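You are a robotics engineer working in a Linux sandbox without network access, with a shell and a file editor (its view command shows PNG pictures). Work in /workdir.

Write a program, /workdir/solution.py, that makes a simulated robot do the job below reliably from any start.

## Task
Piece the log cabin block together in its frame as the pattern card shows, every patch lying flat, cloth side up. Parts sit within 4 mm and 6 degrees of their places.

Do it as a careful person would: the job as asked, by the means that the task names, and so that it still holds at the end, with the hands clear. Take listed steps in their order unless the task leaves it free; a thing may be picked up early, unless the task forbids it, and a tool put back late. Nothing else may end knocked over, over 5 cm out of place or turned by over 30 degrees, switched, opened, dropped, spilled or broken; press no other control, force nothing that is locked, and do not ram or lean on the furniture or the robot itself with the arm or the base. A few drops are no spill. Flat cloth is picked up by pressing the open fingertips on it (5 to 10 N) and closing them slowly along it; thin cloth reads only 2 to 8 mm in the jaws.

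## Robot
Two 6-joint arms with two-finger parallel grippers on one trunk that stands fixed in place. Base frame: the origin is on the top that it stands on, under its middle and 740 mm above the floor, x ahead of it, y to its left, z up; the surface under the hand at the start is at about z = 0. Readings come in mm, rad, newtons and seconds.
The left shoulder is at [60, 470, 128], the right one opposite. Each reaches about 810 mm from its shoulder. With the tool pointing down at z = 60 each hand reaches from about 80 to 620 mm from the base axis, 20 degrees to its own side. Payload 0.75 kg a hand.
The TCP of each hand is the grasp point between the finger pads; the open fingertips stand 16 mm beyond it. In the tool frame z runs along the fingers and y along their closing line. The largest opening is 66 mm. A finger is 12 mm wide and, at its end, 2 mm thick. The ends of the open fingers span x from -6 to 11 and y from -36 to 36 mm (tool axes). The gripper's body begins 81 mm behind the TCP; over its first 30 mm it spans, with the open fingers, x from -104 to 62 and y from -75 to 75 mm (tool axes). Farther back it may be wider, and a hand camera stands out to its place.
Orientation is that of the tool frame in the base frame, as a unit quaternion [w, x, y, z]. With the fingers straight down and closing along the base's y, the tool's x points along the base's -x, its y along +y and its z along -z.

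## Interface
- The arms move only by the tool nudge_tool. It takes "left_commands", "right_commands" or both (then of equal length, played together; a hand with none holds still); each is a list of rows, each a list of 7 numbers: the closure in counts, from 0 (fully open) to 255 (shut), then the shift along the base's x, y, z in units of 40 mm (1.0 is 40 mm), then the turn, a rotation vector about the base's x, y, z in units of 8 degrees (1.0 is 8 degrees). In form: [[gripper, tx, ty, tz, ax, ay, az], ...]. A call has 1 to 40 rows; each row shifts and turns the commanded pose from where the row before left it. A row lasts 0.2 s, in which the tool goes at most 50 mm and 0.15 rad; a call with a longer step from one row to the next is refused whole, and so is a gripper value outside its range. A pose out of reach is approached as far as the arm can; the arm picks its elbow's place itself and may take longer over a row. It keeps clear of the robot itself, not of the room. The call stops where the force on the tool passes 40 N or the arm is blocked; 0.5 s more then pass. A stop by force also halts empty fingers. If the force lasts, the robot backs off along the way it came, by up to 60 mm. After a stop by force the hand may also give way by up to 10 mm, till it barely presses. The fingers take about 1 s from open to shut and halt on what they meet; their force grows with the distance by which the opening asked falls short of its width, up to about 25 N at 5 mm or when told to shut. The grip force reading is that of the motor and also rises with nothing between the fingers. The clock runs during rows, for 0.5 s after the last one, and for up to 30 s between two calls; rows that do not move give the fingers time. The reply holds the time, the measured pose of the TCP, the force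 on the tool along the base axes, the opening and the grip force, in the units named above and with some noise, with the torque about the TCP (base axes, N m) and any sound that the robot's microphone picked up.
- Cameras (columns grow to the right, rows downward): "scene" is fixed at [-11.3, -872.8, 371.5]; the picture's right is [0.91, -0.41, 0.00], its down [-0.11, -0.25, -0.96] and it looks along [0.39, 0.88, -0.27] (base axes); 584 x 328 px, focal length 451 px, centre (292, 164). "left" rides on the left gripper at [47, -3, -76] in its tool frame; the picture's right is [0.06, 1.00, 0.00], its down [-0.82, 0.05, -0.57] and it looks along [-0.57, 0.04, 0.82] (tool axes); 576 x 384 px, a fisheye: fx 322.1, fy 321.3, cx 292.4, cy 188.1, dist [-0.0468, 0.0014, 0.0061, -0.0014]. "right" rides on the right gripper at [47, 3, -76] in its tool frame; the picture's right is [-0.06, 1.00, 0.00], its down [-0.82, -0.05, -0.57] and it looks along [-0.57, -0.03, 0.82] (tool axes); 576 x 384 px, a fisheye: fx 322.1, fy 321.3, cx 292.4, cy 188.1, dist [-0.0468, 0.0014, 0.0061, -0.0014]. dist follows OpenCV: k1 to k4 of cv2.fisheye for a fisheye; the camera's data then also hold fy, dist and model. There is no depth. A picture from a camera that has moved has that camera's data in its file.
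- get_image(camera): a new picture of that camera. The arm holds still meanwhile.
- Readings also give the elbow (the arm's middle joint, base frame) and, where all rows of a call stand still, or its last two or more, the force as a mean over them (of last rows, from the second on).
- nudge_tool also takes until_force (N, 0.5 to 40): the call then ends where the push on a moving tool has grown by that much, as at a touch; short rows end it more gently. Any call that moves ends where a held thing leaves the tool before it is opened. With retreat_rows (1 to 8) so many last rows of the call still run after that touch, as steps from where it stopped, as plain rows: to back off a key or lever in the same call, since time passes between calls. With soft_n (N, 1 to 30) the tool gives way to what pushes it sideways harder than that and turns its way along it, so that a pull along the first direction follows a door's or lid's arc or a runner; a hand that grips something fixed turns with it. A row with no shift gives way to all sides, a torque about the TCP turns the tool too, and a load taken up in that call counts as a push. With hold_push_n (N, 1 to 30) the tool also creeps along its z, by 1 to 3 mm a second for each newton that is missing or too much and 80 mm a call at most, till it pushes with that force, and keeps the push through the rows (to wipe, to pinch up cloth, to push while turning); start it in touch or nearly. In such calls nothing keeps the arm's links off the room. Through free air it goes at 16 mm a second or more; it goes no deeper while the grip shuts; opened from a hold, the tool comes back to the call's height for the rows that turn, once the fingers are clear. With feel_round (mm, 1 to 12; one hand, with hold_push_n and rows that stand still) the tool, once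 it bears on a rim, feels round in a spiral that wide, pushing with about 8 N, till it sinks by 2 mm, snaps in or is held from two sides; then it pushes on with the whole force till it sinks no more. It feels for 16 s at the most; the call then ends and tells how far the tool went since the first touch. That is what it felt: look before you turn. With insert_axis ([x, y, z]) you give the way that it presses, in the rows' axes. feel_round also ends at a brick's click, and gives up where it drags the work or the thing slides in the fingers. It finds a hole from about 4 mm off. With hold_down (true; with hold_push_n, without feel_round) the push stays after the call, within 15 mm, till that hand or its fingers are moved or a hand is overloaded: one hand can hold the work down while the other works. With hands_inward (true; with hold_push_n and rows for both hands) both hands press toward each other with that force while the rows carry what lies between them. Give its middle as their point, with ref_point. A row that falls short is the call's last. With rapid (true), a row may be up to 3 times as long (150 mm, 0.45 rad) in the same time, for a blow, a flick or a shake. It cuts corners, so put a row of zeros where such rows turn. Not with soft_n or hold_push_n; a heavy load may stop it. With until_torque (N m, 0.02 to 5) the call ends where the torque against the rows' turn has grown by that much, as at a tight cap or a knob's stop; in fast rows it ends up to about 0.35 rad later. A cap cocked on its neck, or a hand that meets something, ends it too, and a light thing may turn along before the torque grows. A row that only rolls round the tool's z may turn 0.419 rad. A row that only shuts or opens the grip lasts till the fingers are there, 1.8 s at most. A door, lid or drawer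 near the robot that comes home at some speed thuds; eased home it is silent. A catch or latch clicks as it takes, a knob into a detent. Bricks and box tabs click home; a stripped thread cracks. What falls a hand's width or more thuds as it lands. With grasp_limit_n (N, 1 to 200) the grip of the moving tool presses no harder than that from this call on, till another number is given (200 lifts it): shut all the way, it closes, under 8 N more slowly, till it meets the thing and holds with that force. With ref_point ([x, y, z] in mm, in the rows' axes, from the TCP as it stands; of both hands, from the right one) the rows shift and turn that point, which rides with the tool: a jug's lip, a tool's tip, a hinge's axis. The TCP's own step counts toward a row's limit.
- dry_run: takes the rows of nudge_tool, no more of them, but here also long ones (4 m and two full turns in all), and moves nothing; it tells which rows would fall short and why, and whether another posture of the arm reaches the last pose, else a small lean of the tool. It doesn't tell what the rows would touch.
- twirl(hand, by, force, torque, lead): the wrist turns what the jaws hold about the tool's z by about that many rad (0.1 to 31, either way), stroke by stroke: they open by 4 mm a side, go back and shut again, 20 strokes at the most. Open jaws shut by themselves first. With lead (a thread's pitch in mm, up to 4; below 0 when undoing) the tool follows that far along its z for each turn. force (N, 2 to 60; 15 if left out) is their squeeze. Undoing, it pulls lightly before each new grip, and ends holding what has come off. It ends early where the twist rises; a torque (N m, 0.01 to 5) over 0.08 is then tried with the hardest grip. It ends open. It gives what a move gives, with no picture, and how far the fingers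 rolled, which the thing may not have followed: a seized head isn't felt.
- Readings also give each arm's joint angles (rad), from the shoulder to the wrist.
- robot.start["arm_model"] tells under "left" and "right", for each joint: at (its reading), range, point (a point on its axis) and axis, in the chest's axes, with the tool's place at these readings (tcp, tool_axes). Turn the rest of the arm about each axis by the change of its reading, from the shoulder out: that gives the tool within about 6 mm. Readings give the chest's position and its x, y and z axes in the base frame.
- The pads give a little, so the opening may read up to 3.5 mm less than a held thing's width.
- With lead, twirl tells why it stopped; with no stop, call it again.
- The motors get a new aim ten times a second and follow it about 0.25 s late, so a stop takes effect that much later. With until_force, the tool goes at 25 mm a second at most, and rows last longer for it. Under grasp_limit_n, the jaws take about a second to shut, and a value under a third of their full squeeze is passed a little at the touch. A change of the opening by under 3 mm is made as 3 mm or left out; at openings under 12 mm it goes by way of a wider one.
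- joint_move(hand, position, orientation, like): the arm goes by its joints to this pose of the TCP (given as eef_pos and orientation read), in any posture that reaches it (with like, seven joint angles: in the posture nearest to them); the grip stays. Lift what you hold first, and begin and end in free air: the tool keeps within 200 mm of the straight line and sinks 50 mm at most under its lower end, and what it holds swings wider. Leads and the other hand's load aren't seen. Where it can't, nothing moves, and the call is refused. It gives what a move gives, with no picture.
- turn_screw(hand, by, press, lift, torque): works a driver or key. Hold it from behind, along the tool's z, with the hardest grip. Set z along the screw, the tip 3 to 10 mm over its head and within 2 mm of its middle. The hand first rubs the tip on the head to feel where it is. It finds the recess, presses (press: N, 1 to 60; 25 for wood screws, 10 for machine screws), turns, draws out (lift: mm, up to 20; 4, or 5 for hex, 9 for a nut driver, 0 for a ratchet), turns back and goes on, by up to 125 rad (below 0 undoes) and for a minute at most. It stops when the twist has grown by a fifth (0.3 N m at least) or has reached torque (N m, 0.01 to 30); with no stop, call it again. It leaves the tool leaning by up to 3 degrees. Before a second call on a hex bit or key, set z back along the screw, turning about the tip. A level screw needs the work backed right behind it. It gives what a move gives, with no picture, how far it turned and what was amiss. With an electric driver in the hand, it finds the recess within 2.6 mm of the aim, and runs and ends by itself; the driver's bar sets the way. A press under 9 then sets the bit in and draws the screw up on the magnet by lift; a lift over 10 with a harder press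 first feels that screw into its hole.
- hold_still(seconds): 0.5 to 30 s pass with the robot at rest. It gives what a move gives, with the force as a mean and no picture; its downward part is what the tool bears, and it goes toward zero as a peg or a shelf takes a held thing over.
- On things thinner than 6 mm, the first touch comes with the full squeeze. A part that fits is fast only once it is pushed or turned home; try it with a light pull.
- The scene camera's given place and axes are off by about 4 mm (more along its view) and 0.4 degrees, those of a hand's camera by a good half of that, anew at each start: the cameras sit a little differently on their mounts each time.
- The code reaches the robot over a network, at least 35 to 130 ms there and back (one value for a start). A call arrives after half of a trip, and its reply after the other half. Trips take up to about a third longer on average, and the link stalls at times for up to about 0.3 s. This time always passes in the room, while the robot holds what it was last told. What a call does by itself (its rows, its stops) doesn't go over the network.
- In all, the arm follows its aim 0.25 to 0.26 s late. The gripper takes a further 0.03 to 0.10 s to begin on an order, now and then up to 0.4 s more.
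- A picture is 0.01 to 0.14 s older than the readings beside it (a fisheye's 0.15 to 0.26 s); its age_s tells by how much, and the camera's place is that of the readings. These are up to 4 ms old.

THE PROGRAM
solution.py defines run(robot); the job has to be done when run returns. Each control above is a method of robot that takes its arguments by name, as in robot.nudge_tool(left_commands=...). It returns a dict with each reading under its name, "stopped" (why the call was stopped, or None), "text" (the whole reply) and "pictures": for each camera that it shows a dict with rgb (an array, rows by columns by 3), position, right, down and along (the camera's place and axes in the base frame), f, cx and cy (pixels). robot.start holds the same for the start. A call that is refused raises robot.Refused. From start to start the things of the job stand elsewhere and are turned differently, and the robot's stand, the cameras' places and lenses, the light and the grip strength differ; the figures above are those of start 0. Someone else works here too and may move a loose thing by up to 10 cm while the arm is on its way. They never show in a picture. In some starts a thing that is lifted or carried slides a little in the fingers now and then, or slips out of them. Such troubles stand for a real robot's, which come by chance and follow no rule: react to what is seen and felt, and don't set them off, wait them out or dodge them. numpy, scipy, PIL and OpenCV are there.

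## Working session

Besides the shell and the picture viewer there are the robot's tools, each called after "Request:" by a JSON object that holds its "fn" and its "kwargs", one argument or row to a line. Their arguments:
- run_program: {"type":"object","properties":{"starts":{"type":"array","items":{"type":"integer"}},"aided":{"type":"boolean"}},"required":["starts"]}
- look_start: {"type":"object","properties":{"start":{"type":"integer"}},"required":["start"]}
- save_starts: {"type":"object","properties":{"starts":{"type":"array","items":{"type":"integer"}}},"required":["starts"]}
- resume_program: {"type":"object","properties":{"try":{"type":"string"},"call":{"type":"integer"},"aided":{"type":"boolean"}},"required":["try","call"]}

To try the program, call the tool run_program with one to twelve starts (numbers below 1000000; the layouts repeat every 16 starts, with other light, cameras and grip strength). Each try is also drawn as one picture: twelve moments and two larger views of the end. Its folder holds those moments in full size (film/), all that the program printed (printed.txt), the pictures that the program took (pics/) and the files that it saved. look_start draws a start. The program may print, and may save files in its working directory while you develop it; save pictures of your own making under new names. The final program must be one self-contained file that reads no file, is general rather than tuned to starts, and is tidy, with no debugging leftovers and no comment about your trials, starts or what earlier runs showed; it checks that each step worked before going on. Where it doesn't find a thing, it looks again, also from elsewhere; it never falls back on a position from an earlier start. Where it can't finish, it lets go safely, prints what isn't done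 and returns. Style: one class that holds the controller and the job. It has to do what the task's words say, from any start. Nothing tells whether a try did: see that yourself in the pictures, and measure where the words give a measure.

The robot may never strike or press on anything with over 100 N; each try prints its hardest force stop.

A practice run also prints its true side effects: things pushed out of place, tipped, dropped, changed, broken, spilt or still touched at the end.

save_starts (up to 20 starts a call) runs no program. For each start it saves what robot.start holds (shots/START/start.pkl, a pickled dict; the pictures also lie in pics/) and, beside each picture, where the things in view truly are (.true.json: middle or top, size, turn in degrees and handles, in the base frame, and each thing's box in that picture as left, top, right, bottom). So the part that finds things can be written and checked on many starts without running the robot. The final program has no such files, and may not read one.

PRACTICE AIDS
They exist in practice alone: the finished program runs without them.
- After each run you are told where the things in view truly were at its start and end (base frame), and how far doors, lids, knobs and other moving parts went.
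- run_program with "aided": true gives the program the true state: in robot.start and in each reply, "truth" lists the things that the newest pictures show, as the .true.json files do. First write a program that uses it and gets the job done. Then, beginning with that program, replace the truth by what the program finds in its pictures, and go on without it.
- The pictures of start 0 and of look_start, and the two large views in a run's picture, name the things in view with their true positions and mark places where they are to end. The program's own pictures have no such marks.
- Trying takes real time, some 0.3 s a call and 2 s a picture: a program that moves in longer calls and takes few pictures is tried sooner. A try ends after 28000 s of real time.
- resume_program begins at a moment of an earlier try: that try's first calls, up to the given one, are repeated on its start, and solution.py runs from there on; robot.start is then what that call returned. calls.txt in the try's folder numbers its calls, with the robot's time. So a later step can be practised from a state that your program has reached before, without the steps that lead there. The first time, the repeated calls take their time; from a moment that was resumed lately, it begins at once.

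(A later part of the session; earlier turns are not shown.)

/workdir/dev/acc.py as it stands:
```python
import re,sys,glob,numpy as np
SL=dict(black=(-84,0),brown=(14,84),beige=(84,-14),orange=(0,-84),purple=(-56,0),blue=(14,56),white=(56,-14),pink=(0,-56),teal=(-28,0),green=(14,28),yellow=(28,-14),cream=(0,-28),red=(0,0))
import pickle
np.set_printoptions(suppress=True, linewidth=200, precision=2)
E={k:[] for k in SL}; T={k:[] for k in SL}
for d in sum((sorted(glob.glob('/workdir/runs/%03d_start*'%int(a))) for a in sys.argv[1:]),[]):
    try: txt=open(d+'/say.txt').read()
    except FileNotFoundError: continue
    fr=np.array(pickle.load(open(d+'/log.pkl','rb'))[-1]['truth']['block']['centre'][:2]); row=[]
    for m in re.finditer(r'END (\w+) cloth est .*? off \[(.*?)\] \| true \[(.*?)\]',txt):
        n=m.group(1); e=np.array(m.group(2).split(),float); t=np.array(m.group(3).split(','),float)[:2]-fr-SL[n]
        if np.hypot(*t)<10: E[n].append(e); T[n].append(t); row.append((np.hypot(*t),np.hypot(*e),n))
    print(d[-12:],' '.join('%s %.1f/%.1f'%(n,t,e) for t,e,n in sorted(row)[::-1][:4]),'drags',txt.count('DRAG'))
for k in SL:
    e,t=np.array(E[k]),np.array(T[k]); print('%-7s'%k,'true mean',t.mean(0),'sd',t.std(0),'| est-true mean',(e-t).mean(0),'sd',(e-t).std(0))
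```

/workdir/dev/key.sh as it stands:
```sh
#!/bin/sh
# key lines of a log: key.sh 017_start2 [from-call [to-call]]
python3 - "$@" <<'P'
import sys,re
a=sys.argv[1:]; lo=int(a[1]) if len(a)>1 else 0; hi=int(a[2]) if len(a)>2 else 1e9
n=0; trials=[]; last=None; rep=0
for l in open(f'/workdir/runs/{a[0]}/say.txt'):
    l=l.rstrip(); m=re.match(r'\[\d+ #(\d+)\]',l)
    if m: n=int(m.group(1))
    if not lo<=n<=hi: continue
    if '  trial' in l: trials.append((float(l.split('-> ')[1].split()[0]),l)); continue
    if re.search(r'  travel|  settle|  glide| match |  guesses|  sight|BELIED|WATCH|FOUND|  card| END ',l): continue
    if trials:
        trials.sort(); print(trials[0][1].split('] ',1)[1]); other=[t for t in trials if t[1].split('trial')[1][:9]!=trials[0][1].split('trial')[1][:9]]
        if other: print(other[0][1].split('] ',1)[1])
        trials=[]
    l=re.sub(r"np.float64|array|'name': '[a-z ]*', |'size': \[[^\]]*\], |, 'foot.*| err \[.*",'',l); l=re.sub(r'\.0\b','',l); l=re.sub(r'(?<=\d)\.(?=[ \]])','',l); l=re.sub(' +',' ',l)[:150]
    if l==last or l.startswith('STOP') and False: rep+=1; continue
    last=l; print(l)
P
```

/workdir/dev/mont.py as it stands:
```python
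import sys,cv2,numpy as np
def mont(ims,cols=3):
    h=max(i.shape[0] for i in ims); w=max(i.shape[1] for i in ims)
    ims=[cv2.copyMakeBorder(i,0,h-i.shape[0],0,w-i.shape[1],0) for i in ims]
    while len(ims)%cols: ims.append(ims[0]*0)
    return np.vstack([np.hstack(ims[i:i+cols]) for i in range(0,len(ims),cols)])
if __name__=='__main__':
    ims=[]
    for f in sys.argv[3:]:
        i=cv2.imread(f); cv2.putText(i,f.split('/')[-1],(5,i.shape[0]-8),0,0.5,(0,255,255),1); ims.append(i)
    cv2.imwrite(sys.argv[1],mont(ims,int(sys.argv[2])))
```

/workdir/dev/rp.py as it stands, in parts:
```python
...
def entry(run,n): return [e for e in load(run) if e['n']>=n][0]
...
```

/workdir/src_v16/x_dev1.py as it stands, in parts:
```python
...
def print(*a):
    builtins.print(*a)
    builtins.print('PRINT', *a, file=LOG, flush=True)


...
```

```bash
cd /workdir/dev; python3 acc.py 38 | head -12; ./key.sh 038_start97 | cut -c1-170 | awk '/beige/,/==== purple/' | head -90
```

```text
038_start100 teal 3.2/2.4 brown 2.8/0.9 cream 2.2/2.6 purple 2.0/1.7 drags 0
038_start101 teal 3.0/2.1 brown 2.8/1.7 purple 2.2/2.4 black 2.2/1.3 drags 0
038_start102 pink 2.2/1.9 white 2.0/2.1 blue 2.0/2.1 purple 2.0/1.6 drags 3
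038_start103 purple 2.2/2.0 white 2.2/1.7 teal 2.2/1.5 red 2.2/1.1 drags 1
038_start104 white 3.2/1.7 blue 2.2/1.9 beige 2.2/1.7 cream 2.0/2.6 drags 2
038_start105 white 2.8/2.3 teal 2.2/1.6 beige 2.2/1.6 black 2.2/1.3 drags 1
/038_start94 green 3.0/2.1 pink 2.2/2.3 purple 2.2/2.1 brown 2.2/1.5 drags 1
/038_start95 cream 2.8/2.2 yellow 2.2/2.1 pink 2.0/1.9 white 2.0/1.8 drags 3
/038_start96 white 2.8/2.3 pink 2.8/1.9 teal 2.2/2.0 blue 2.2/1.8 drags 2
/038_start97 teal 2.8/2.4 pink 2.8/2.1 green 2.2/2.4 purple 2.2/2.1 drags 3
/038_start98 cream 2.2/2.3 teal 2.2/1.8 blue 2.2/1.8 brown 2.2/0.3 drags 0
/038_start99 cream 3.0/2.3 teal 2.8/2.6 pink 2.2/2.5 purple 2.2/2.1 drags 0
[103 #43] IDENTIFY beige [429 232 9] 0
  trial T cloth 0.00 -> 0.07 [439. 246.   8.] tilt 3
  trial   cloth 0.00 -> 0.80 [ 453. -112.   18.] tilt 1
[132 #53] MEASURED beige cloth est [438.9 246.3 9 ] yaw 165.6 tilt 0 | true [430, 249, 9] -14 tilt 0
[132 #53] ==== black right cost 0.3 lay lean -5 [ 5.35 0 16.47] 46 [284 -98 17] 0.4s
[178 #83] MEASURED black cloth est [282.5 -97.9 17 ] yaw 89.8 tilt 0 off [-1.5 -0 ] | true [275, -95, 17] -90 tilt 0
[178 #83] ==== brown right cost 0.1 lay lean 0 [ 4 0 16.7] 46 [382 -14 17] 0.3s
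[224 #110] MEASURED brown cloth est [380.1 -13.2 17.1] yaw 179.7 tilt 0 off [-2.1 0.8] | true [372, -9, 17] 180 tilt 0
[224 #110] ==== beige left cost 3 set_down lean 0 [ 4 0 16.7] 46 [172 15 9] 1.7s
[258 #129] MEASURED beige cloth est [171.4 13.8 9 ] yaw -90.2 tilt 0 | true [164, 17, 9] -90 tilt 0
[258 #129] ==== beige right cost 0 lay lean 0 [ 4 0 16.7] 46 [ 452 -112 17] 0.5s
[315 #161] MEASURED beige unknown {'centre': [445, -42, 32], 'yaw': -90, 'tilt': 10
PRINT the beige patch is not where it should be
[315 #161] IDENTIFY beige [ 453 -112 18] 0
  trial   cloth 0.00 -> 0.40 [ 452. -112.   20.] tilt 11
  trial   side  0.00 -> 0.56 [ 401. -202.   29.] tilt 24
[384 #174] MEASURED beige unknown {'centre': [445, -42, 32], 'yaw': -90, 'tilt': 10
PRINT the beige patch is not where it should be
[388 #176] IDENTIFY beige [ 418 -117 17] 0
  trial   cloth 0.00 -> 0.42 [ 447. -106.   29.] tilt 2
  trial   side  0.00 -> 0.57 [ 330. -128.   33.] tilt 4
[451 #188] MEASURED beige cloth est [ 447.2 -104.8 27.8] yaw 85.1 tilt 4.5 off [-4.4 7.3] | true [445, -42, 32] -90 tilt 10
[451 #188] ==== beige right cost 0 lay lean 0 [ 4 0 16.7] 46 [ 452 -112 17] 0.3s
PRINT the beige patch is not where it was
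[457 #190] IDENTIFY beige [ 447 -105 28] 0
  trial   cloth 0.00 -> 0.32 [453. -53.  30.] tilt 5
  trial   wood  0.00 -> 0.55 [ 426. -120.   22.] tilt 7
[523 #203] MEASURED beige unknown {'centre': [445, -42, 32], 'yaw': -90, 'tilt': 10
PRINT the beige patch is not where it should be
[526 #205] IDENTIFY beige [ 423 -123 26] 0
  trial   cloth 0.00 -> 0.34 [ 452. -101.   26.] tilt 6
  trial   side  0.00 -> 0.60 [ 406. -108.   20.] tilt 33
[596 #219] MEASURED beige cloth est [ 452.2 -101.5 21.5] yaw 89.5 tilt 10.4 off [ 0.7 10.7] | true [445, -42, 32] -90 tilt 10
[596 #219] ==== beige right cost 0 lay lean 0 [ 4 0 16.7] 46 [ 452 -112 17] 0.3s
[627 #244] MEASURED beige cloth est [ 452.9 -108.6 17.1] yaw 86.5 tilt 0.1 off [1.4 3.7] | true [444, -52, 30] -90 tilt 9
[627 #244] DRAG beige [ 452.87 -108.55 26.13] [-0.11 -3.74]
[660 #262] MEASURED beige cloth est [ 451.7 -110.6 11.4] yaw 88.4 tilt 5.5 off [0.2 1.6] | true [444, -52, 30] -90 tilt 9
[660 #262] ==== beige no plan
[660 #262] DRAG beige [ 451.05 -111.22 20.33] [-0.36 -2.82]
PRINT the right hand does not get down to [ 447 -111 41]
[694 #278] MEASURED beige unknown {'centre': [444, -52, 30], 'yaw': -90, 'tilt': 9
PRINT the beige patch is not where it should be
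[694 #278] IDENTIFY beige [ 456 -110 10] 0
  trial   cloth 0.00 -> 0.32 [ 452. -112.   21.] tilt 10
  trial   side  0.00 -> 0.52 [ 403. -196.   28.] tilt 3
[761 #292] MEASURED beige unknown {'centre': [444, -52, 30], 'yaw': -90, 'tilt': 9
PRINT the beige patch is not where it should be
[765 #294] IDENTIFY beige [ 449 -112 17] 0
  trial   cloth 0.00 -> 0.34 [ 452. -112.   21.] tilt 10
  trial   side  0.00 -> 0.66 [ 412. -113.   23.] tilt 30
[827 #308] MEASURED beige unknown {'centre': [444, -52, 30], 'yaw': -90, 'tilt': 9
PRINT the beige patch is not where it should be
[835 #312] IDENTIFY beige [ 324 -120 26] 0
  trial   cloth 0.00 -> 0.41 [ 452. -112.   20.] tilt 9
  trial   side  0.00 -> 0.52 [ 310. -114.   24.] tilt 7
[900 #326] MEASURED beige unknown {'centre': [444, -52, 30], 'yaw': -90, 'tilt': 9
PRINT the beige patch is not where it should be
[909 #330] IDENTIFY beige [ 323 -115 17] 0
  trial   cloth 0.00 -> 0.45 [ 452. -113.   18.] tilt 12
  trial   side  0.00 -> 0.48 [ 320. -108.   20.] tilt 52
[969 #344] MEASURED beige unknown {'centre': [444, -52, 30], 'yaw': -90, 'tilt': 9
PRINT the beige patch is not where it should be
[995 #355] IDENTIFY beige [ 456 -110 10] 1
  trial   cloth 0.00 -> 0.27 [455. -56.  20.] tilt 6
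  trial   side  0.00 -> 0.49 [ 312. -107.   21.] tilt 37
[1049 #367] MEASURED beige cloth est [452.7 -55.4 29.5] yaw 89.6 tilt 8.7 | true [444, -52, 30] -90 tilt 9
[1049 #367] ==== beige right cost 0 lay lean 0 [ 4 0 16.7] 46 [ 451 -112 17] 0.2s
[1085 #398] MEASURED beige cloth est [ 452.3 -112.3 17.1] yaw 89.8 tilt 0 off [ 0.8 -0.3] | true [444, -108, 17] -90 tilt 0
[1085 #398] ==== orange right cost 0 lay lean 0 [ 4 0 16.7] 46 [ 367 -182 17] 0.3s
[1124 #423] MEASURED orange cloth est [ 367.4 -183 17 ] yaw -0.2 tilt 0 off [-0 -1.2] | true [360, -179, 17] 180 tilt 0
[1124 #423] ==== purple left cost 1.4 lay lean -15 [ 7.93 0 15.65] 46 [312 -98 17] 0.2s
```

```bash
cd /workdir; awk '/\[258 #129\] ====/,/IDENTIFY beige/' runs/038_start97/say.txt | cut -c1-230; cat src/c_see.py
```

```text
[258 #129] ==== beige right cost 0.0 lay lean 0 [ 4.   0.  16.7] 46.0 [ 452. -112.   17.] 0.5s
[264 #130]   travel l [302. 469. 257.] err [ 2.  -1.4 -1.5] [-4.  2.  9.]
[268 #131]   travel r [175. -53. 150.] err [0.5 0.3 0.6] [3. 6. 2.]
[268 #132] match r dcam [-0.1 -0.7  0.2] [-1. -0.  1.] sh80 bei:9887 bla:87-- blu:9778 bro:-7-9 fra:9277 pin:89-- pur:98--
[272 #134]   travel r [171.  18.  54.] err [-1.1  0.8 -0.2] [ 6. -2. -4.]
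[272 #135] match r dcam [0.  0.1 0.1] [-1.  1.  1.] sh79 bei:755- bla:89-8 blu:97-8 bro:-8-9 fra:7687 pur:-8--
[274 #137]   settle True (0.3 2.3 0.0|-2) (-0.1 1.0 0.2|-1)
[276 #139]   settle True (-0.3 -1.1 1.6|3) (-0.8 -1.3 0.6|-1)
[283 #142]   travel r [ 449. -109.   80.] err [-0.   0.2 -0.9] [-3.  5. -0.]
[283 #143] match r dcam [ 0.5 -0.7 -0.6] [2. 0. 1.] sh62 bei:58-- bla:59-- fra:88-7 red:7--9 yel:7481
[283 #143] WATCH beige cloth est [ 450.3 -111.1   62.3] yaw 90.0 tilt 1.2 held [ 2.5 -0.5 17.6] | true [442.0, -40.0, 62.0] -91.0 tilt 1 err [  8.3 -71.1   0.3]
[285 #144]   settle True (-0.7 -0.5 -0.6|2)
[285 #145] match r dcam [-0.1  0.1 -0.1] [-1.  0. -0.] sh64 bei:67-6 bla:2--- bro:-8-- fra:88-6 red:8--- yel:9505
[285 #145] WATCH beige cloth est [ 448.6 -115.1   38.6] yaw 89.8 tilt 0.5 held [ 3.  -0.5 18. ] | true [440.0, -44.0, 39.0] -91.0 tilt 1 err [  8.6 -71.1  -0.4]
[286 #146]   settle True (0.3 -0.4 -1.5|-1)
[287 #147]   glide [ 1.8 -2.2  2.3] [ 2. -4. -6.] [-4.0, -3.7, 1.1]
[288 #148]   glide [ 2.2 -1.5  2.1] [ 1. -4. -4.] [-3.6, -4.6, 1.3]
[289 #149]   glide [ 0.8 -1.1  1.2] [-6.  0.  0.] [3.9, 3.9, -0.9]
[291 #151]   settle True (-1.6 0.9 0.0|4) (0.5 -0.5 0.0|0)
[295 #155] match r dcam [ 0.3 -0.  -0.2] [-1.  1.  2.] sh65 bei:87-0 bla:2--- bro:-86- fra:8866 red:7968 yel:8572
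[300 #156]   travel r [ 384. -108.  189.] err [0.7 0.9 1.8] [ 3. -7.  1.]
[300 #157] match r dcam [ 0.  -0.7  0.3] [ 1. -2. -2.] sh78 bei:8880 bla:6888 bro:-7-9 fra:8778 ora:68-8 red:89-9 tea:9596 yel:9869
[308 #158]   travel r [409. -91. 193.] err [ 1.1 -1.2 -0.6] [0. 0. 1.]
[308 #159] match r dcam [ 0.4  0.5 -0.1] [-1. -2. -1.] sh77 bei:7691 bro:-5-- fra:8587 gre:89-- tea:---3 whi:8999 yel:888-
[315 #160]   travel r [ 457. -188.  179.] err [0.4 0.1 1. ] [-1. -5. -1.]
[315 #161] match r dcam [ 0.2  0.1 -0.5] [ 1.  3. -0.] sh80 bei:8781 bla:785- blu:--7- bro:-96- fra:8787 pin:99-- red:89-- whi:9--9 yel:9788
[315 #161] MEASURED beige unknown {'name': 'beige patch strip', 'centre': [445.0, -42.0, 32.0], 'size': [167.0, 27.0, 18.0], 'yaw': -90.0, 'tilt': 10, 'foot_top_z': [8.0, 55.0]}
PRINT the beige patch is not where it should be
[315 #161] IDENTIFY beige [ 453. -112.   18.] 0.0
    # ------------------------------------------------------------------ seeing

    def boxes(self, change=None):
        """The scene as coloured boxes, under a trial change of the filter's state."""
        def box(pose, half, colours, body=None, origin=None):
            upward = np.outer(pose[1][2], (-1, 1)).ravel()
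            return SimpleNamespace(pose=pose, half=np.array(half), body=body, origin=origin, level=upward > 0.85,
                                   colours=colours * (SHADE + (1 - SHADE) * upward[:, None]))

        if change is None:
            change = np.zeros(len(self.doubt))
        scene = [box((np.array([0, 0, -5.0]), np.eye(3)), (3000, 3000, 5), painted(TABLE_COLOUR))]
        if self.card is not None:
            scene.append(box(self.card, CARD_HALF, painted(PAPER_COLOUR)))
        if self.frame.pose is not None:
            frame = shifted(self.frame.pose, change[self.frame.index])
            for quarter in range(4):
                axes = about_z(quarter * np.pi / 2)
                rim = compose(frame, (axes @ [(INNER + OUTER) / 2, 0, THICK / 2], axes))
                half = np.array([(OUTER - INNER) / 2, OUTER, THICK / 2]) - BEVEL
                scene.append(box(rim, half, painted(RIM_COLOUR), self.frame, frame[0]))
            half = (INNER + 0.3, INNER + 0.3, FLOOR)
            scene.append(box(frame, half, painted(FLOOR_COLOUR), self.frame, frame[0]))
        for patch in self.patches:
            if patch.pose is not None:
                pose, arm = shifted(patch.pose, change[patch.index]), patch.holder
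                if arm:
                    pose = compose(tool_pose(arm, arm.joints, arm.errors + change[arm.index]), pose)
                scene.append(box(pose, patch.half - patch.bevel, patch.colours, patch, pose[0]))
        return scene

    def put(self, body, pose, doubt):
        """Give a body a fresh pose, with the spread of each of its six figures."""
        body.pose = pose
        self.doubt[body.index] = self.doubt[:, body.index] = 0
        self.loosen(body, doubt)

    def loosen(self, body, doubt):
        """Let a body shift and turn by this much more, along and about its own axes."""
        spread = np.kron(np.eye(2), body.pose[1]) * doubt
        self.doubt[body.index, body.index] += spread @ spread.T

    def pose_of(self, patch):
        return compose(self.tool(patch.holder), patch.pose) if patch.holder else patch.pose

    @staticmethod
    def forget(patch, place):
        """All that is known of a patch now is that it should lie near this place."""
        patch.hints, patch.pose = [SimpleNamespace(cost=0, place=place)], None
        if patch.holder:
            patch.holder.load = patch.holder = None

    def lose(self, patch, why):
        """Give up a patch's pose, and the step that needed it."""
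        self.forget(patch, self.pose_of(patch)[0])
        raise Trouble(f"the {patch.name} patch {why}")

    def snap(self, arm):
        """A new picture from the arm's camera, with the fingers masked and the exposure."""
        time.sleep(0.2)  # a picture is a little old when it comes, and is to show the arm at rest
        picture = self.robot.get_image(camera=arm.name)["pictures"][arm.name]
        self.refine_joints(arm, compose(camera_of(picture), invert(arm.mount)))
        # What was learnt for one posture alone fades as the arm moves away from it.
        kept = np.exp(-np.abs(arm.joints - arm.last_look).sum() / 0.8 - 0.02)
        local = slice(arm.index.start + LOCAL.start, arm.index.stop)
        arm.errors[LOCAL] *= kept
        self.doubt[local] *= kept
        self.doubt[:, local] *= kept
        self.doubt[local, local] += np.diag(ARM_DOUBT[LOCAL] ** 2 * (1 - kept ** 2))
        arm.last_look = arm.joints
        view = SimpleNamespace(arm=arm, lens=picture, joints=arm.joints, hidden=self.finger_mask(arm, arm.opening),
                               image=cv2.GaussianBlur(picture["rgb"].astype(np.float32), (0, 0), 0.6))
        pixels, camera = np.argwhere(view.hidden[::6, ::6] == 0)[:, ::-1] * 6.0, self.camera(view)
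        due = render(camera[0], rays(picture, camera, pixels), self.boxes())
        near = due.distance < 1.8 * np.quantile(due.distance, 0.3)
        ratios = sample(view.image, pixels) / due.colours
        view.table = np.median(ratios[near & due.level] if (near & due.level).any() else ratios, axis=0)
        return view

    @staticmethod
    def finger_mask(arm, opening):
        """Which pixels of the arm's camera show its own fingers, or lie outside the lens's circle."""
        lens = arm.lens
        rows, columns = np.indices(lens["rgb"].shape[:2])
        mask = (np.hypot(columns - lens["cx"], rows - lens["cy"]) > 335).astype(np.uint8)
        outline = np.linspace(FINGER, np.roll(FINGER, -1, 0), 8, axis=1).reshape(-1, 3)
        for side in (-1, 1):
            points = (outline + [0, opening / 2, 0]) * [1, side, 1]
            pixels = project(lens, shifted(arm.mount, arm.errors[MOUNT]), points)
            cv2.fillPoly(mask, [pixels.round().astype(np.int32)], 1)
        return cv2.dilate(mask, np.ones((11, 11), np.uint8))

    @staticmethod
    def camera(view):
        return camera_pose(view.arm, view.joints, view.arm.errors)

    def find_fingertips(self, view):
        """Learn from the open fingertips' outline how the camera sits on the hand."""
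        arm, spans = view.arm, np.linspace(0.15, 0.85, 20)
        edges = TIP_EDGES[:, :1] + spans[:, None] * (TIP_EDGES[:, 1:] - TIP_EDGES[:, :1])
        edges = edges.reshape(-1, 5, 3) + [0, arm.opening / 2, 0]
        points = np.concatenate([edges[:, ::-1], edges * [1, -1, 1]])
        due = np.array([np.tile(share * view.table, (len(points), 1)) for share in (0.2, 1)])
        mount, prior = np.zeros(6), np.diag(ARM_DOUBT[MOUNT] ** -2.0)
        for spread in (8, 5, 3, 2, 1.5, 1):
            camera = shifted(arm.mount, mount)
            pixels = project(view.lens, camera, points)
            offsets, likeness, _ = colour_steps(view.image, 0 * view.hidden, pixels, due,
                                                np.ones(due.shape[:2], bool), 20)
            miss, trust = nearest_steps(offsets, likeness, np.full(len(points), spread))
            slopes = -self.edge_slopes(view, camera, points[:, 2], normals_of(pixels), camera[0])
            weighted = slopes.T * trust / spread ** 2
            sureness = weighted @ slopes + prior
            mount += np.linalg.solve(sureness, weighted @ miss - prior @ mount)
        if trust.mean() < 0.6:
            return False
        index = slice(arm.index.start + MOUNT.start, arm.index.start + MOUNT.stop)
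        arm.errors[MOUNT], self.doubt[index, index] = mount, np.linalg.inv(sureness)
        return True

    @staticmethod
    def edge_slopes(view, camera, points, normals, origins):
        """How edge points move across their edges in the picture as their body shifts and turns."""
        steps = (project(view.lens, camera, points[:, None] + 0.01 * np.eye(3))
                 - project(view.lens, camera, points)[:, None])
        slopes = np.einsum("nic,nc->ni", steps, normals) / 0.01
        return np.c_[slopes, np.cross(points - origins, slopes)]

    def outline(self, view, camera, boxes):
        """The edge stretches in plain sight, with the colours due on their two sides."""
        drawn = [(i, *edge_stretches(tuple(box.half))) for i, box in enumerate(boxes) if box.body]
        owner = np.concatenate([np.full(len(edges), i) for i, _, edges in drawn])
        edge = np.concatenate([edges for _, _, edges in drawn])
        local = np.concatenate([stretches[:, 2] for _, stretches, _ in drawn])
        points = np.concatenate([carry(boxes[i].pose, stretches) for i, stretches, _ in drawn])
        pixels = project(view.lens, camera, points)
        distance = np.linalg.norm(points[:, 2] - camera[0], axis=1)
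        clear = cast(camera[0], (points[:, 2] - camera[0]) / distance[:, None], boxes)[2] > distance - 0.5
        sides = [render(camera[0], rays(view.lens, camera, pixels[:, 2] + side * normals_of(pixels)), boxes)
                 for side in (-1.5, 1.5)]
        due = np.minimum([side.colours * view.table for side in sides], 255)
        shaded = ~np.array([side.level for side in sides])
        contrast = np.linalg.norm(due[1] - due[0], axis=1)
        inside = ((pixels[:, 2] > 3) & (pixels[:, 2] < np.subtract(view.hidden.shape[::-1], 4))).all(1)
        keep = clear & inside & (contrast > 8) & (np.linalg.norm(pixels[:, 4] - pixels[:, 0], axis=1) > 3)
        return SimpleNamespace(owner=owner[keep], edge=edge[keep], local=local[keep], pixels=pixels[keep],
                               due=due[:, keep], shaded=shaded[:, keep],
                               contrast=contrast[keep], normals=normals_of(pixels[keep]))

    def predict(self, view, outline, change, arm_twists):
        """How far the stretches have moved under a change of state, and their slopes to it."""
        arm, boxes = view.arm, self.boxes(change)
        camera = camera_pose(arm, view.joints, arm.errors + change[arm.index])
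        owners = [boxes[i] for i in outline.owner]
        points = np.array([carry(box.pose, local) for box, local in zip(owners, outline.local)])
        moved = ((project(view.lens, camera, points) - outline.pixels[:, 2]) * outline.normals).sum(1)
        own = self.edge_slopes(view, camera, points, outline.normals, np.array([box.origin for box in owners]))
        slopes = np.zeros((len(points), len(change)))
        slopes[:, arm.index] = -np.c_[own[:, :3], np.cross(points - camera[0], own[:, :3])] @ arm_twists
        for i in np.unique(outline.owner):
            body, rows = boxes[i].body, outline.owner == i
            if body.holder:
                slopes[rows, arm.index] = 0
                own[rows] = own[rows] @ np.kron(np.eye(2), self.tool(body.holder)[1])
            slopes[rows, body.index] = own[rows]
        return moved, slopes, np.linalg.norm(own[:, :3], axis=1)

    def match(self, view, frame_guess=None):
        """Fit the scene's edges to a picture, from coarse to fine; nothing is kept yet."""
        arm, change, unit = view.arm, np.zeros(len(self.doubt)), np.eye(len(self.doubt))
        if frame_guess is not None:
            change[self.frame.index] = frame_guess
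        arm_twists = twists(lambda errors: camera_pose(arm, view.joints, errors), arm.errors)
        for stage in itertools.count(0 if frame_guess is None else 1):
            boxes, camera = self.boxes(change), camera_pose(arm, view.joints, arm.errors + change[arm.index])
            outline = self.outline(view, camera, boxes)
            if len(outline.owner) < 3:
                return SimpleNamespace(change=0 * change, doubt=self.doubt, support={}, share=0)
            _, slopes, scale = self.predict(view, outline, change, arm_twists)
            unsure = np.minimum(np.sqrt(((slopes @ self.doubt) * slopes).sum(1)), 24) * 0.55 ** stage
            offsets, likeness, seen = colour_steps(view.image, view.hidden, outline.pixels, outline.due,
                                                   outline.shaded, int(2.5 * unsure.max()) + 5)
            bias = 0.25 ** 2 + (scale * np.where(outline.edge % 2, 0.25, 0.7)) ** 2
            edge = 8 * outline.owner + outline.edge
            for share in (1, 0.8, 0.65):
                moved, slopes, _ = self.predict(view, outline, change, arm_twists)
                spread = np.sqrt(0.8 + 2 * bias + (share * unsure) ** 2)
                miss, trust = nearest_steps(offsets - moved[:, None], likeness, spread)
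                fellows = np.bincount(edge, trust)[edge]
                weighted = slopes.T * trust / (0.15 + bias * fellows / 2 + (share * unsure) ** 2)
                doubt = np.linalg.solve(unit + self.doubt @ weighted @ slopes, self.doubt)
                change = doubt @ (weighted @ (miss + slopes @ change))
            if stage and unsure.max() < 0.8:
                weights = seen * np.minimum(outline.contrast / 50, 1)
                return SimpleNamespace(change=change, doubt=(doubt + doubt.T) / 2,
                                       outline=outline, trust=trust, seen=seen, miss=miss, moved=moved,  # DEV
                                       share=trust @ weights / (weights.sum() + 0.5),
                                       support=self.support(boxes, outline, trust, weights))

    @staticmethod
    def support(boxes, outline, trust, weights):
        """For each body in sight, the share that was found of each long side and each end."""
        names = np.array([boxes[i].body.name for i in outline.owner])
        support = {}
        for name in set(names[weights > 0]):
            sides = [weights * (names == name) * (outline.edge // 2 == side) for side in range(4)]
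            support[name] = [side @ trust / side.sum() if side.sum() > 0.9 else None for side in sides]
        return support

    @staticmethod
    def confirms(fit, body, ends=True, least=0.5):
        """Whether a body's long sides and ends, so far as they are in sight, were found."""
        sides = fit.support.get(body.name, [])[:4 if ends else 2]
        pairs = [[share for share in pair if share is not None] for pair in (sides[:2], sides[2:])]
        return any(pairs) and all(max(pair) > least for pair in pairs if pair)

    def keep(self, fit):
        """Take a fit over as the filter's new state."""
        for arm in self.arms:
            arm.errors = arm.errors + fit.change[arm.index]
        for body in [self.frame, *self.patches]:
            if body.pose is not None:
                body.pose = shifted(body.pose, fit.change[body.index])
        self.doubt = fit.doubt
        return fit

    def look(self, arm, patch=None, share=0.4):
        """Learn from a new picture and give its fit, if this share of its edges and the patch are found."""
        fit = self.match(self.snap(arm))
        return self.keep(fit) if fit.share > share and (patch is None or self.confirms(fit, patch)) else None

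    def print_belies(self, view, patch):
        """Whether the print on a patch's top, or the lack of it, shows another face to be up."""
        along, across = (patch.half[:2] - (2, 5.5)).astype(int)
        top = np.dstack(np.meshgrid(range(-along, along + 1), range(-across, across + 1), patch.half[2] - BEVEL[2]))
        pixels = project(view.lens, self.camera(view), carry(patch.pose, top))
        colours = sample(view.image, pixels)
        spoilt = sample(view.hidden, pixels, borderValue=1) | (colours[..., 1] > 245)
        clear = cv2.dilate(spoilt, np.ones((3, 11), np.uint8), borderValue=1) == 0
        if clear.sum() < 60:
            return False
        light = cv2.GaussianBlur(colours.mean(-1), (0, 0), 0.9)
        ripple = np.quantile(np.abs(light - cv2.blur(light, (9, 1)))[clear], 0.7)
        return ripple < 1.0 if patch.up == "cloth" else ripple > 1.5

    def face(self, arms, points, distance, heading=None, slant=0.2):
        """Turn one arm's camera on some points, as near as may be at this heading and slant from plumb."""
        points, choices = np.atleast_2d(points), []
        for arm, yaw, lean, share, gaze in itertools.product(
                arms, np.radians(range(0, 360, 15)), np.radians(range(-30, 50, 10)), (1, 0.8), GAZES[:len(points)]):
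            axes = tool_axes(yaw, lean)
            pose = (points.mean(0) - axes @ (share * distance * gaze + arm.mount[0]), axes)
            joints = joints_for(arm, pose)
            if joints is not None and carry(pose, hand_hull(FULL_OPENING))[:, 2].min() > CARRY_HEIGHT:
                pixels = project(arm.lens, compose(pose, arm.mount), points)
                cost = (3 * abs(np.arccos(-(axes @ gaze)[2]) - slant) + 2 * (1 - share)
                        + 0.5 * self.strain(arm, pose, FULL_OPENING, 30) + 0.2 * np.abs(joints - arm.joints).max()
                        + (0 if heading is None else abs(wrap(yaw - heading, 2 * np.pi)))
                        + 1.5 * (arm is not self.active) + 5 * sample(arm.blind, pixels, borderValue=1).mean())
                choices.append((cost, arm, joints))
        cost, arm, joints = min(choices, key=lambda choice: choice[0], default=(np.inf, None, None))
        if cost == np.inf:
            raise Trouble(f"no camera can face {points.mean(0).round()}")
        self.take_turn(arm)
        arm.grip = 0
        self.travel(arm, joints)
        return arm
```

```bash
cd /workdir/dev; cat rs.py; python3 - <<'E'
from rp import *
for n in (129,132,135,143,145):
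    e=entry('038_start97',n); print(e['n'],e['truth']['beige'])
E
python3 rs.py 1.0 038_start97:132,135,143,145,157,161
```

```text
from rp import *
# overlay of the kept state on recorded pictures
ims=[]; sc=float(sys.argv[1])
for a in sys.argv[2:]:
    run,ns=a.split(':')
    for n in map(int,ns.split(',')):
        e=entry(run,n); q,v=restore(e)
        fit=q.match(v); im=draw(q,v,fit,sc,0.6); cv2.putText(im,f'{run} {n}',(5,im.shape[0]-8),0,0.6,(0,255,255),1); ims.append(im)
        print(run,n,S.sup(fit))
cv2.imwrite('/workdir/pics/a.png',mont(ims,2 if sc>1.2 else 3))
129 {'name': 'beige patch strip', 'centre': [164.0, 17.0, 9.0], 'size': [167.0, 27.0, 18.0], 'yaw': -90.0, 'tilt': 0, 'foot_top_z': [0.0, 18.0]}
132 {'name': 'beige patch strip', 'centre': [164.0, 17.0, 9.0], 'size': [167.0, 27.0, 18.0], 'yaw': -90.0, 'tilt': 0, 'foot_top_z': [0.0, 18.0]}
135 {'name': 'beige patch strip', 'centre': [169.0, 84.0, 9.0], 'size': [167.0, 27.0, 18.0], 'yaw': -90.0, 'tilt': 0, 'foot_top_z': [0.0, 18.0]}
143 {'name': 'beige patch strip', 'centre': [442.0, -40.0, 62.0], 'size': [167.0, 27.0, 18.0], 'yaw': -91.0, 'tilt': 1, 'foot_top_z': [53.0, 72.0]}
145 {'name': 'beige patch strip', 'centre': [440.0, -44.0, 39.0], 'size': [167.0, 27.0, 18.0], 'yaw': -91.0, 'tilt': 1, 'foot_top_z': [29.0, 49.0]}
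038_start97 132 bei:9887 bla:87-- blu:9778 bro:-7-9 fra:9277 pin:89-- pur:98--
038_start97 135 bei:755- bla:89-8 blu:97-8 bro:-8-9 fra:7687 pur:-8--
038_start97 143 bei:58-- bla:59-- fra:88-7 red:7--9 yel:7481
038_start97 145 bei:67-6 bla:2--- bro:-9-- fra:78-6 red:7--- yel:9584
038_start97 157 bei:8880 bla:6888 bro:-7-9 fra:8778 ora:68-8 red:89-9 tea:9696 yel:9869
038_start97 161 bei:8781 bla:785- blu:--7- bro:-96- fra:8787 pin:99-- red:89-- whi:9--9 yel:9788
```

View /workdir/pics/a.png

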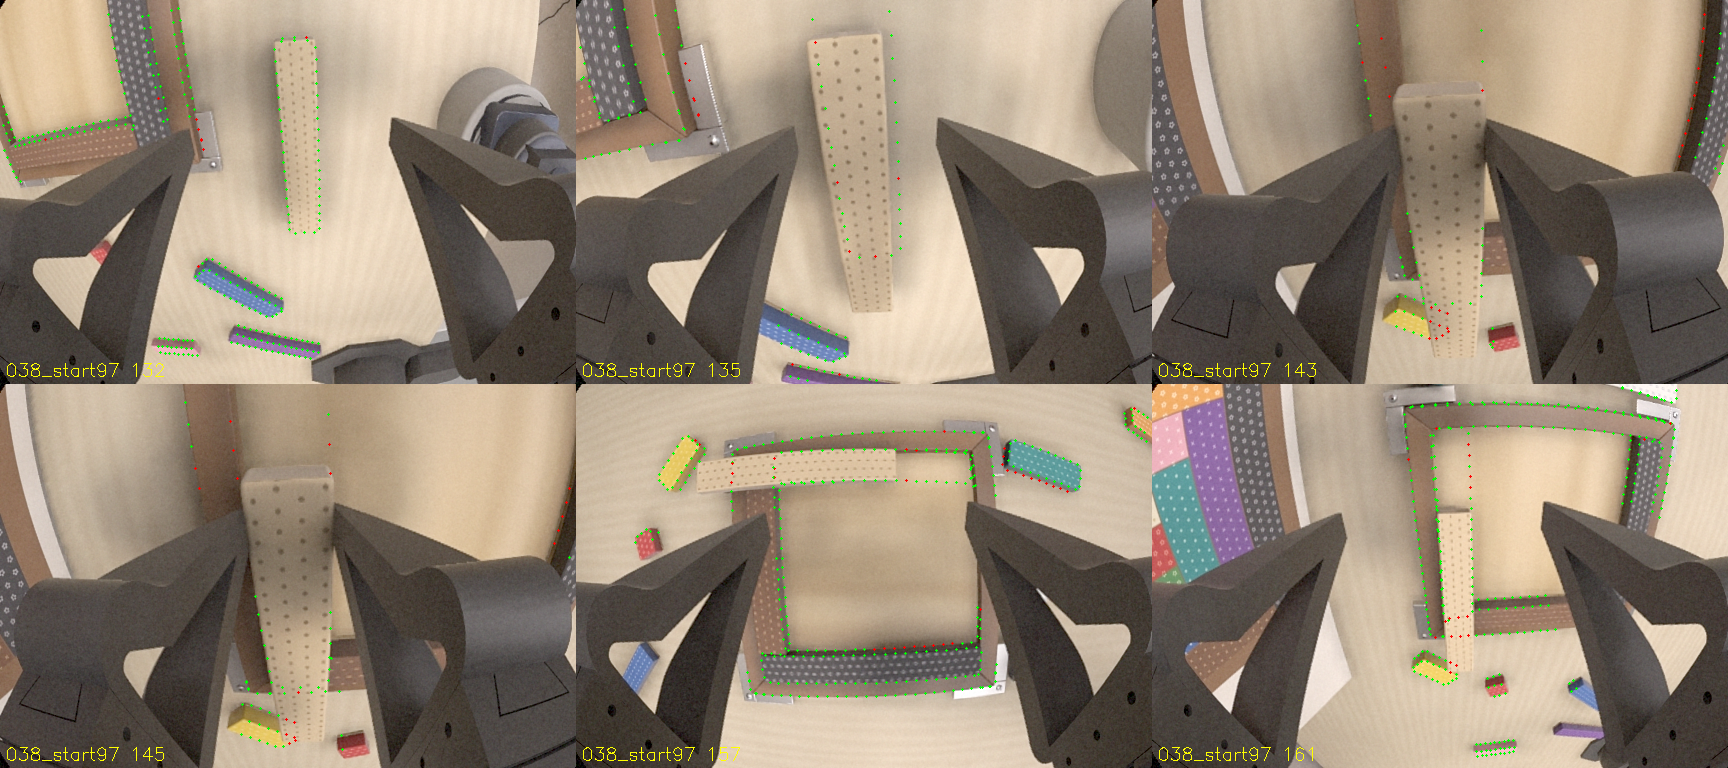

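```bash
cd /workdir; awk '/\[315 #161\] IDENTIFY/,/\[596 #219\] ====/' runs/038_start97/say.txt | grep -v travel | cut -c1-170 | head -70; sed -n 70,183p src/x_dev1.py
```

```text
[315 #161] IDENTIFY beige [ 453. -112.   18.] 0.0
[335 #167]   trial   cloth 0.00 -> 0.40 [ 452. -112.   20.] tilt 11
[335 #167]   guesses beige cloth 0.59[ 433. -105.   26.] side 0.78[ 397. -183.   22.] wood 0.90[ 441. -107.   26.]
[335 #167]   guesses beige cloth 0.81[ 383. -172.   17.] side 0.82[ 383. -177.   22.] wood 0.86[ 451. -105.   26.]
[335 #167]   trial   cloth 0.00 -> 0.58 [ 435. -106.   29.] tilt 15
[335 #167]   trial   side  0.00 -> 0.57 [ 400. -182.   21.] tilt 4
[335 #167]   trial   side  0.00 -> 0.57 [ 400. -182.   21.] tilt 4
[335 #167]   trial   side  0.00 -> 0.83 [ 400. -197.   27.] tilt 59
[335 #167]   trial   side  0.00 -> 0.67 [ 400. -177.   23.] tilt 43
[335 #167]   trial   side  0.00 -> 0.58 [ 403. -178.   18.] tilt 42
[335 #167]   trial   side  0.00 -> 0.84 [ 399. -197.   27.] tilt 59
[335 #167]   trial   wood  0.00 -> 1.10 [ 439. -107.   28.] tilt 21
[335 #167]   trial   cloth 0.00 -> 0.73 [ 383. -172.   10.] tilt 7
[335 #167]   trial   side  0.00 -> 0.60 [ 387. -183.   20.] tilt 10
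[335 #167]   trial   side  0.00 -> 0.59 [ 387. -183.   20.] tilt 10
[335 #167]   trial   side  0.00 -> 0.59 [ 384. -183.   25.] tilt 19
[335 #167]   trial   side  0.00 -> 0.75 [ 384. -171.   16.] tilt 55
[335 #167]   trial   side  0.00 -> 0.69 [ 384. -168.   24.] tilt 52
[335 #167]   trial   side  0.00 -> 0.59 [ 383. -184.   25.] tilt 20
[335 #167]   trial   wood  0.00 -> 1.17 [ 453. -104.   26.] tilt 16
[335 #167]   guesses beige wood 0.66[ 425. -112.   17.] cloth 0.72[ 425. -112.   17.] side 0.83[ 418. -110.   22.]
[335 #167]   guesses beige wood 0.84[ 401. -111.   17.] side 0.96[ 391. -182.   30.] cloth 1.00[ 333. -109.   17.]
[335 #167]   trial   wood  0.00 -> 0.64 [ 427. -113.   15.] tilt 2
[335 #167]   trial   cloth 0.00 -> 0.98 [ 427. -113.   15.] tilt 2
[335 #167]   trial   side  0.00 -> 0.67 [ 419. -110.   20.] tilt 6
[335 #167]   trial   side  0.00 -> 0.64 [ 419. -110.   22.] tilt 7
[335 #167]   trial   side  0.00 -> 0.70 [ 427. -110.   21.] tilt 32
[335 #167]   trial   side  0.00 -> 0.70 [ 412. -111.   28.] tilt 48
[335 #167]   trial   side  0.00 -> 0.77 [ 413. -116.   26.] tilt 48
[335 #167]   trial   side  0.00 -> 0.68 [ 426. -110.   21.] tilt 33
[335 #167]   trial   wood  0.00 -> 0.88 [ 404. -112.   13.] tilt 3
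[335 #167]   trial   side  0.00 -> 0.61 [ 392. -179.   25.] tilt 6
[335 #167]   trial   side  0.00 -> 0.58 [ 393. -179.   25.] tilt 6
[335 #167]   trial   side  0.00 -> 0.92 [ 398. -195.   31.] tilt 56
[335 #167]   trial   side  0.00 -> 0.66 [ 389. -173.   29.] tilt 50
[335 #167]   trial   side  0.00 -> 0.84 [ 386. -170.   30.] tilt 66
[335 #167]   trial   side  0.00 -> 0.92 [ 392. -196.   30.] tilt 58
[335 #167]   trial   cloth 0.00 -> 1.07 [ 331. -112.    7.] tilt 4
[335 #167]   guesses beige wood 0.55[ 425. -112.   17.] cloth 0.56[ 436. -108.   17.] side 0.87[ 436. -117.   22.]
[335 #167]   guesses beige wood 0.76[ 447. -116.   26.] cloth 0.79[ 453. -111.   26.] side 0.98[ 399. -194.   22.]
[335 #167]   trial   wood  0.00 -> 0.72 [ 426. -118.   19.] tilt 5
[335 #167]   trial   cloth 0.00 -> 0.56 [ 436. -111.   13.] tilt 8
[335 #167]   trial   side  0.00 -> 0.81 [ 436. -118.   19.] tilt 3
[335 #167]   trial   side  0.00 -> 0.80 [ 436. -118.   19.] tilt 4
[335 #167]   trial   side  0.00 -> 0.88 [ 445. -115.   18.] tilt 32
[335 #167]   trial   side  0.00 -> 0.83 [ 431. -122.   22.] tilt 28
[335 #167]   trial   side  0.00 -> 0.73 [ 433. -126.   28.] tilt 27
[335 #167]   trial   side  0.00 -> 0.87 [ 446. -114.   18.] tilt 41
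[335 #167]   trial   wood  0.00 -> 1.12 [ 445. -118.   22.] tilt 5
[335 #167]   trial   cloth 0.00 -> 0.48 [ 452. -115.   22.] tilt 8
[335 #167]   trial   side  0.00 -> 0.56 [ 401. -202.   29.] tilt 24
[335 #167]   trial   side  0.00 -> 0.56 [ 401. -202.   29.] tilt 24
[335 #167]   trial   side  0.00 -> 0.94 [ 401. -202.   21.] tilt 42
[335 #167]   trial   side  0.00 -> 0.71 [ 401. -188.   22.] tilt 31
[335 #167]   trial   side  0.00 -> 0.65 [ 401. -186.   23.] tilt 47
[335 #167]   trial   side  0.00 -> 0.96 [ 401. -202.   20.] tilt 41
[335 #168] match r dcam [ 0.5  0.1 -0. ] [-2.  1. -0.] sh77 bei:8880 bla:7728 blu:--78 bro:7988 fra:7567 pin:99-- red:89-- tea:68-6 whi:9979 yel:8788
[370 #170] match r dcam [ 0.  -0.7  0. ] [ 2. -2. -2.] sh78 bei:7881 bla:7887 bro:-7-8 fra:8778 ora:78-8 red:89-9 tea:9596 yel:9879
[378 #172] match r dcam [0.2 0.4 0.1] [ 0. -0. -1.] sh75 bei:6691 bro:-5-- fra:8587 gre:7--- tea:-694 whi:899- yel:9888
[384 #174] match r dcam [-0.2 -0.3 -0.5] [ 1.  1. -1.] sh80 bei:8780 bla:783- blu:--89 bro:-958 fra:7677 pin:99-- red:89-- whi:9979 yel:9886
[384 #174] MEASURED beige unknown {'name': 'beige patch strip', 'centre': [445.0, -42.0, 32.0], 'size': [167.0, 27.0, 18.0], 'yaw': -90.0, 'tilt': 10, 'foot_top_z': [8.0,
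PRINT the beige patch is not where it should be
[388 #176]   guesses beige cloth 0.60[ 418. -117.   17.] side 0.66[ 311. -112.   22.] wood 0.69[ 439. -108.   17.]
[388 #176] IDENTIFY beige [ 418. -117.   17.] 0.0
[407 #182]   trial   cloth 0.00 -> 0.52 [ 452. -115.   17.] tilt 13
[407 #182]   guesses beige cloth 0.63[ 333. -114.   17.] wood 0.77[ 412. -118.   26.] side 0.83[ 330. -128.   30.]
[407 #182]   guesses beige cloth 0.62[ 410. -120.   17.] wood 0.73[ 439. -103.   17.] side 0.84[ 316. -113.   14.]
[407 #182]   trial   cloth 0.00 -> 1.03 [ 332. -111.    9.] tilt 6
[407 #182]   trial   wood  0.00 -> 0.80 [ 411. -120.   27.] tilt 3
[407 #182]   trial   side  0.00 -> 0.57 [ 330. -128.   33.] tilt 4
        t = self.robot.truth.get(patch.name)
        if patch.pose is None:
            return self.say(what, patch.name, 'unknown', t)
        pose = self.pose_of(patch)
        n = pose[1][:, 2]
        text = patch.up + ' est %s yaw %.1f tilt %.1f' % (pose[0].round(1), np.degrees(yaw_of(pose[1])), np.degrees(np.arccos(n[2])))
        if patch.holder:
            text += ' held %s' % patch.pose[0].round(1)
        elif patch.slot is not None and np.hypot(*self.misplacement(patch)[0]) < 30:
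            text += ' off %s' % self.misplacement(patch)[0].round(1)
        if t:
            text += ' | true %s %s tilt %s err %s' % (t['centre'], t['yaw'], t['tilt'], (pose[0] - t['centre']).round(1))
        self.say(what, patch.name, text)

    def watch(self, patch, doubt):
        super().watch(patch, doubt)
        self.compare('WATCH', patch)

    def measure(self, patch):
        try:
            super().measure(patch)
        finally:
            self.compare('MEASURED', patch)

    def find(self, patch):
        super().find(patch)
        self.compare('FOUND', patch)

    def guesses(self, view, patch, *a):
        self.quiet = True
        g = super().guesses(view, patch, *a)
        self.quiet = False
        self.say('  guesses', patch.name, ' '.join('%s %.2f%s' % (x.up, x.cost, x.pose[0].round()) for x in g))
        return g

    quiet = False

    def try_out(self, patch, up, pose, views):
        self.hush, c = True, 0
        g = super().try_out(patch, up, pose, views)
        self.hush = False
        t = self.robot.truth.get(patch.name)
        self.say('  trial', 'T' if t and np.linalg.norm(g.pose[0] - t['centre']) < 12 else ' ', '%-5s %.2f -> %.2f' % (g.up, c, g.cost), g.pose[0].round(), 'tilt %.0f' % np.degrees(np.arccos(g.pose[1][2, 2])))
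        return g

    def identify(self, patch, point, veer, limit):
        self.say('IDENTIFY', patch.name, point.round(), veer)
        self.idents.append((self.robot.n, patch.name, point))
        return super().identify(patch, point, veer, limit)

    hush = False

    def print_belies(self, view, patch):
        b = super().print_belies(view, patch)
        return b

    def plan_roll(self, patch):
        t = time.process_time()
        move = super().plan_roll(patch)
        self.say('==== ROLL', patch.name, patch.up, move and (move.arm.name, round(move.cost, 1), move.goal[0].round(), np.degrees(yaw_of(move.goal[1])).round()), '%.1fs' % (time.process_time() - t))
        return move

    def sight_patches(self, view, patches, height, *a):
        best = super().sight_patches(view, patches, height, *a)
        if not self.quiet: self.say('  sight', height, ' '.join('%s %.2f%s' % (p.name[:3], c, pose[0][:2].round()) for p, (c, pose) in zip(patches, best) if c < 1.55))
        return best

    def sight_card(self, view, feet):
        b = super().sight_card(view, feet)
        self.say('  card %.2f hidden %.2f' % (b.cost, b.hidden), np.round(b.foot, 2), all(np.allclose(s, dict(zip(ORDER, log_cabin(3, 1)))[p.name]) for s, p in zip(b.slots, self.patches)))
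        return b

    def plan(self, patch):
        t = time.process_time()
        move = super().plan(patch)
        if move:
            self.say('====', patch.name, move.arm.name, 'cost %.1f' % move.cost, move.finish.__name__, 'lean %.0f' % np.degrees(np.arcsin(move.hold.pose[1][0, 2])), move.hold.pose[0], move.hold.opening, move.goal[0].round(), '%.1fs' % (time.process_time() - t))
        else:
            self.say('====', patch.name, 'no plan')
        return move

    def drag(self, patch, point, shift):
        self.say('DRAG', patch.name, point[0], shift)
        super().drag(patch, point, shift)

    def settle(self, arm, pose, level=0.6, height=1.2, tries=6, learn=True):
        self.trace = []
        try:
            ok = super().settle(arm, pose, level, height, tries, learn)
            self.say('  settle', ok, ' '.join(self.trace))
        finally:
            self.trace = None
        return ok

    trace = None

    def glide(self, arm, pose, learn=True, **k):
        super().glide(arm, pose, learn, **k)
        d = twist_to(pose, self.tool(arm))
        if self.trace is not None:
            self.trace.append('(%.1f %.1f %.1f|%.0f)' % (*d[:3], 1e3 * d[5]))
        elif not learn:
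            self.say('  glide', d[:3].round(1), (1e3 * d[3:]).round(), self.robot.reply.get(arm.name + '_contact_force'))

    def travel(self, arm, goal):
        super().travel(arm, goal)
        d = twist_to(tool_pose(arm, goal, arm.errors), self.tool(arm))
        self.say('  travel', arm.name[0], self.tool(arm)[0].round(0), 'err', d[:3].round(1), (d[3:] * 1e3).round(0))

    def save(self):
        pickle.dump(self.record, open('log.pkl', 'wb'))
        pickle.dump(self.idents, open('idents.pkl', 'wb'))
        for p in self.patches:
            self.compare('END', p)
```

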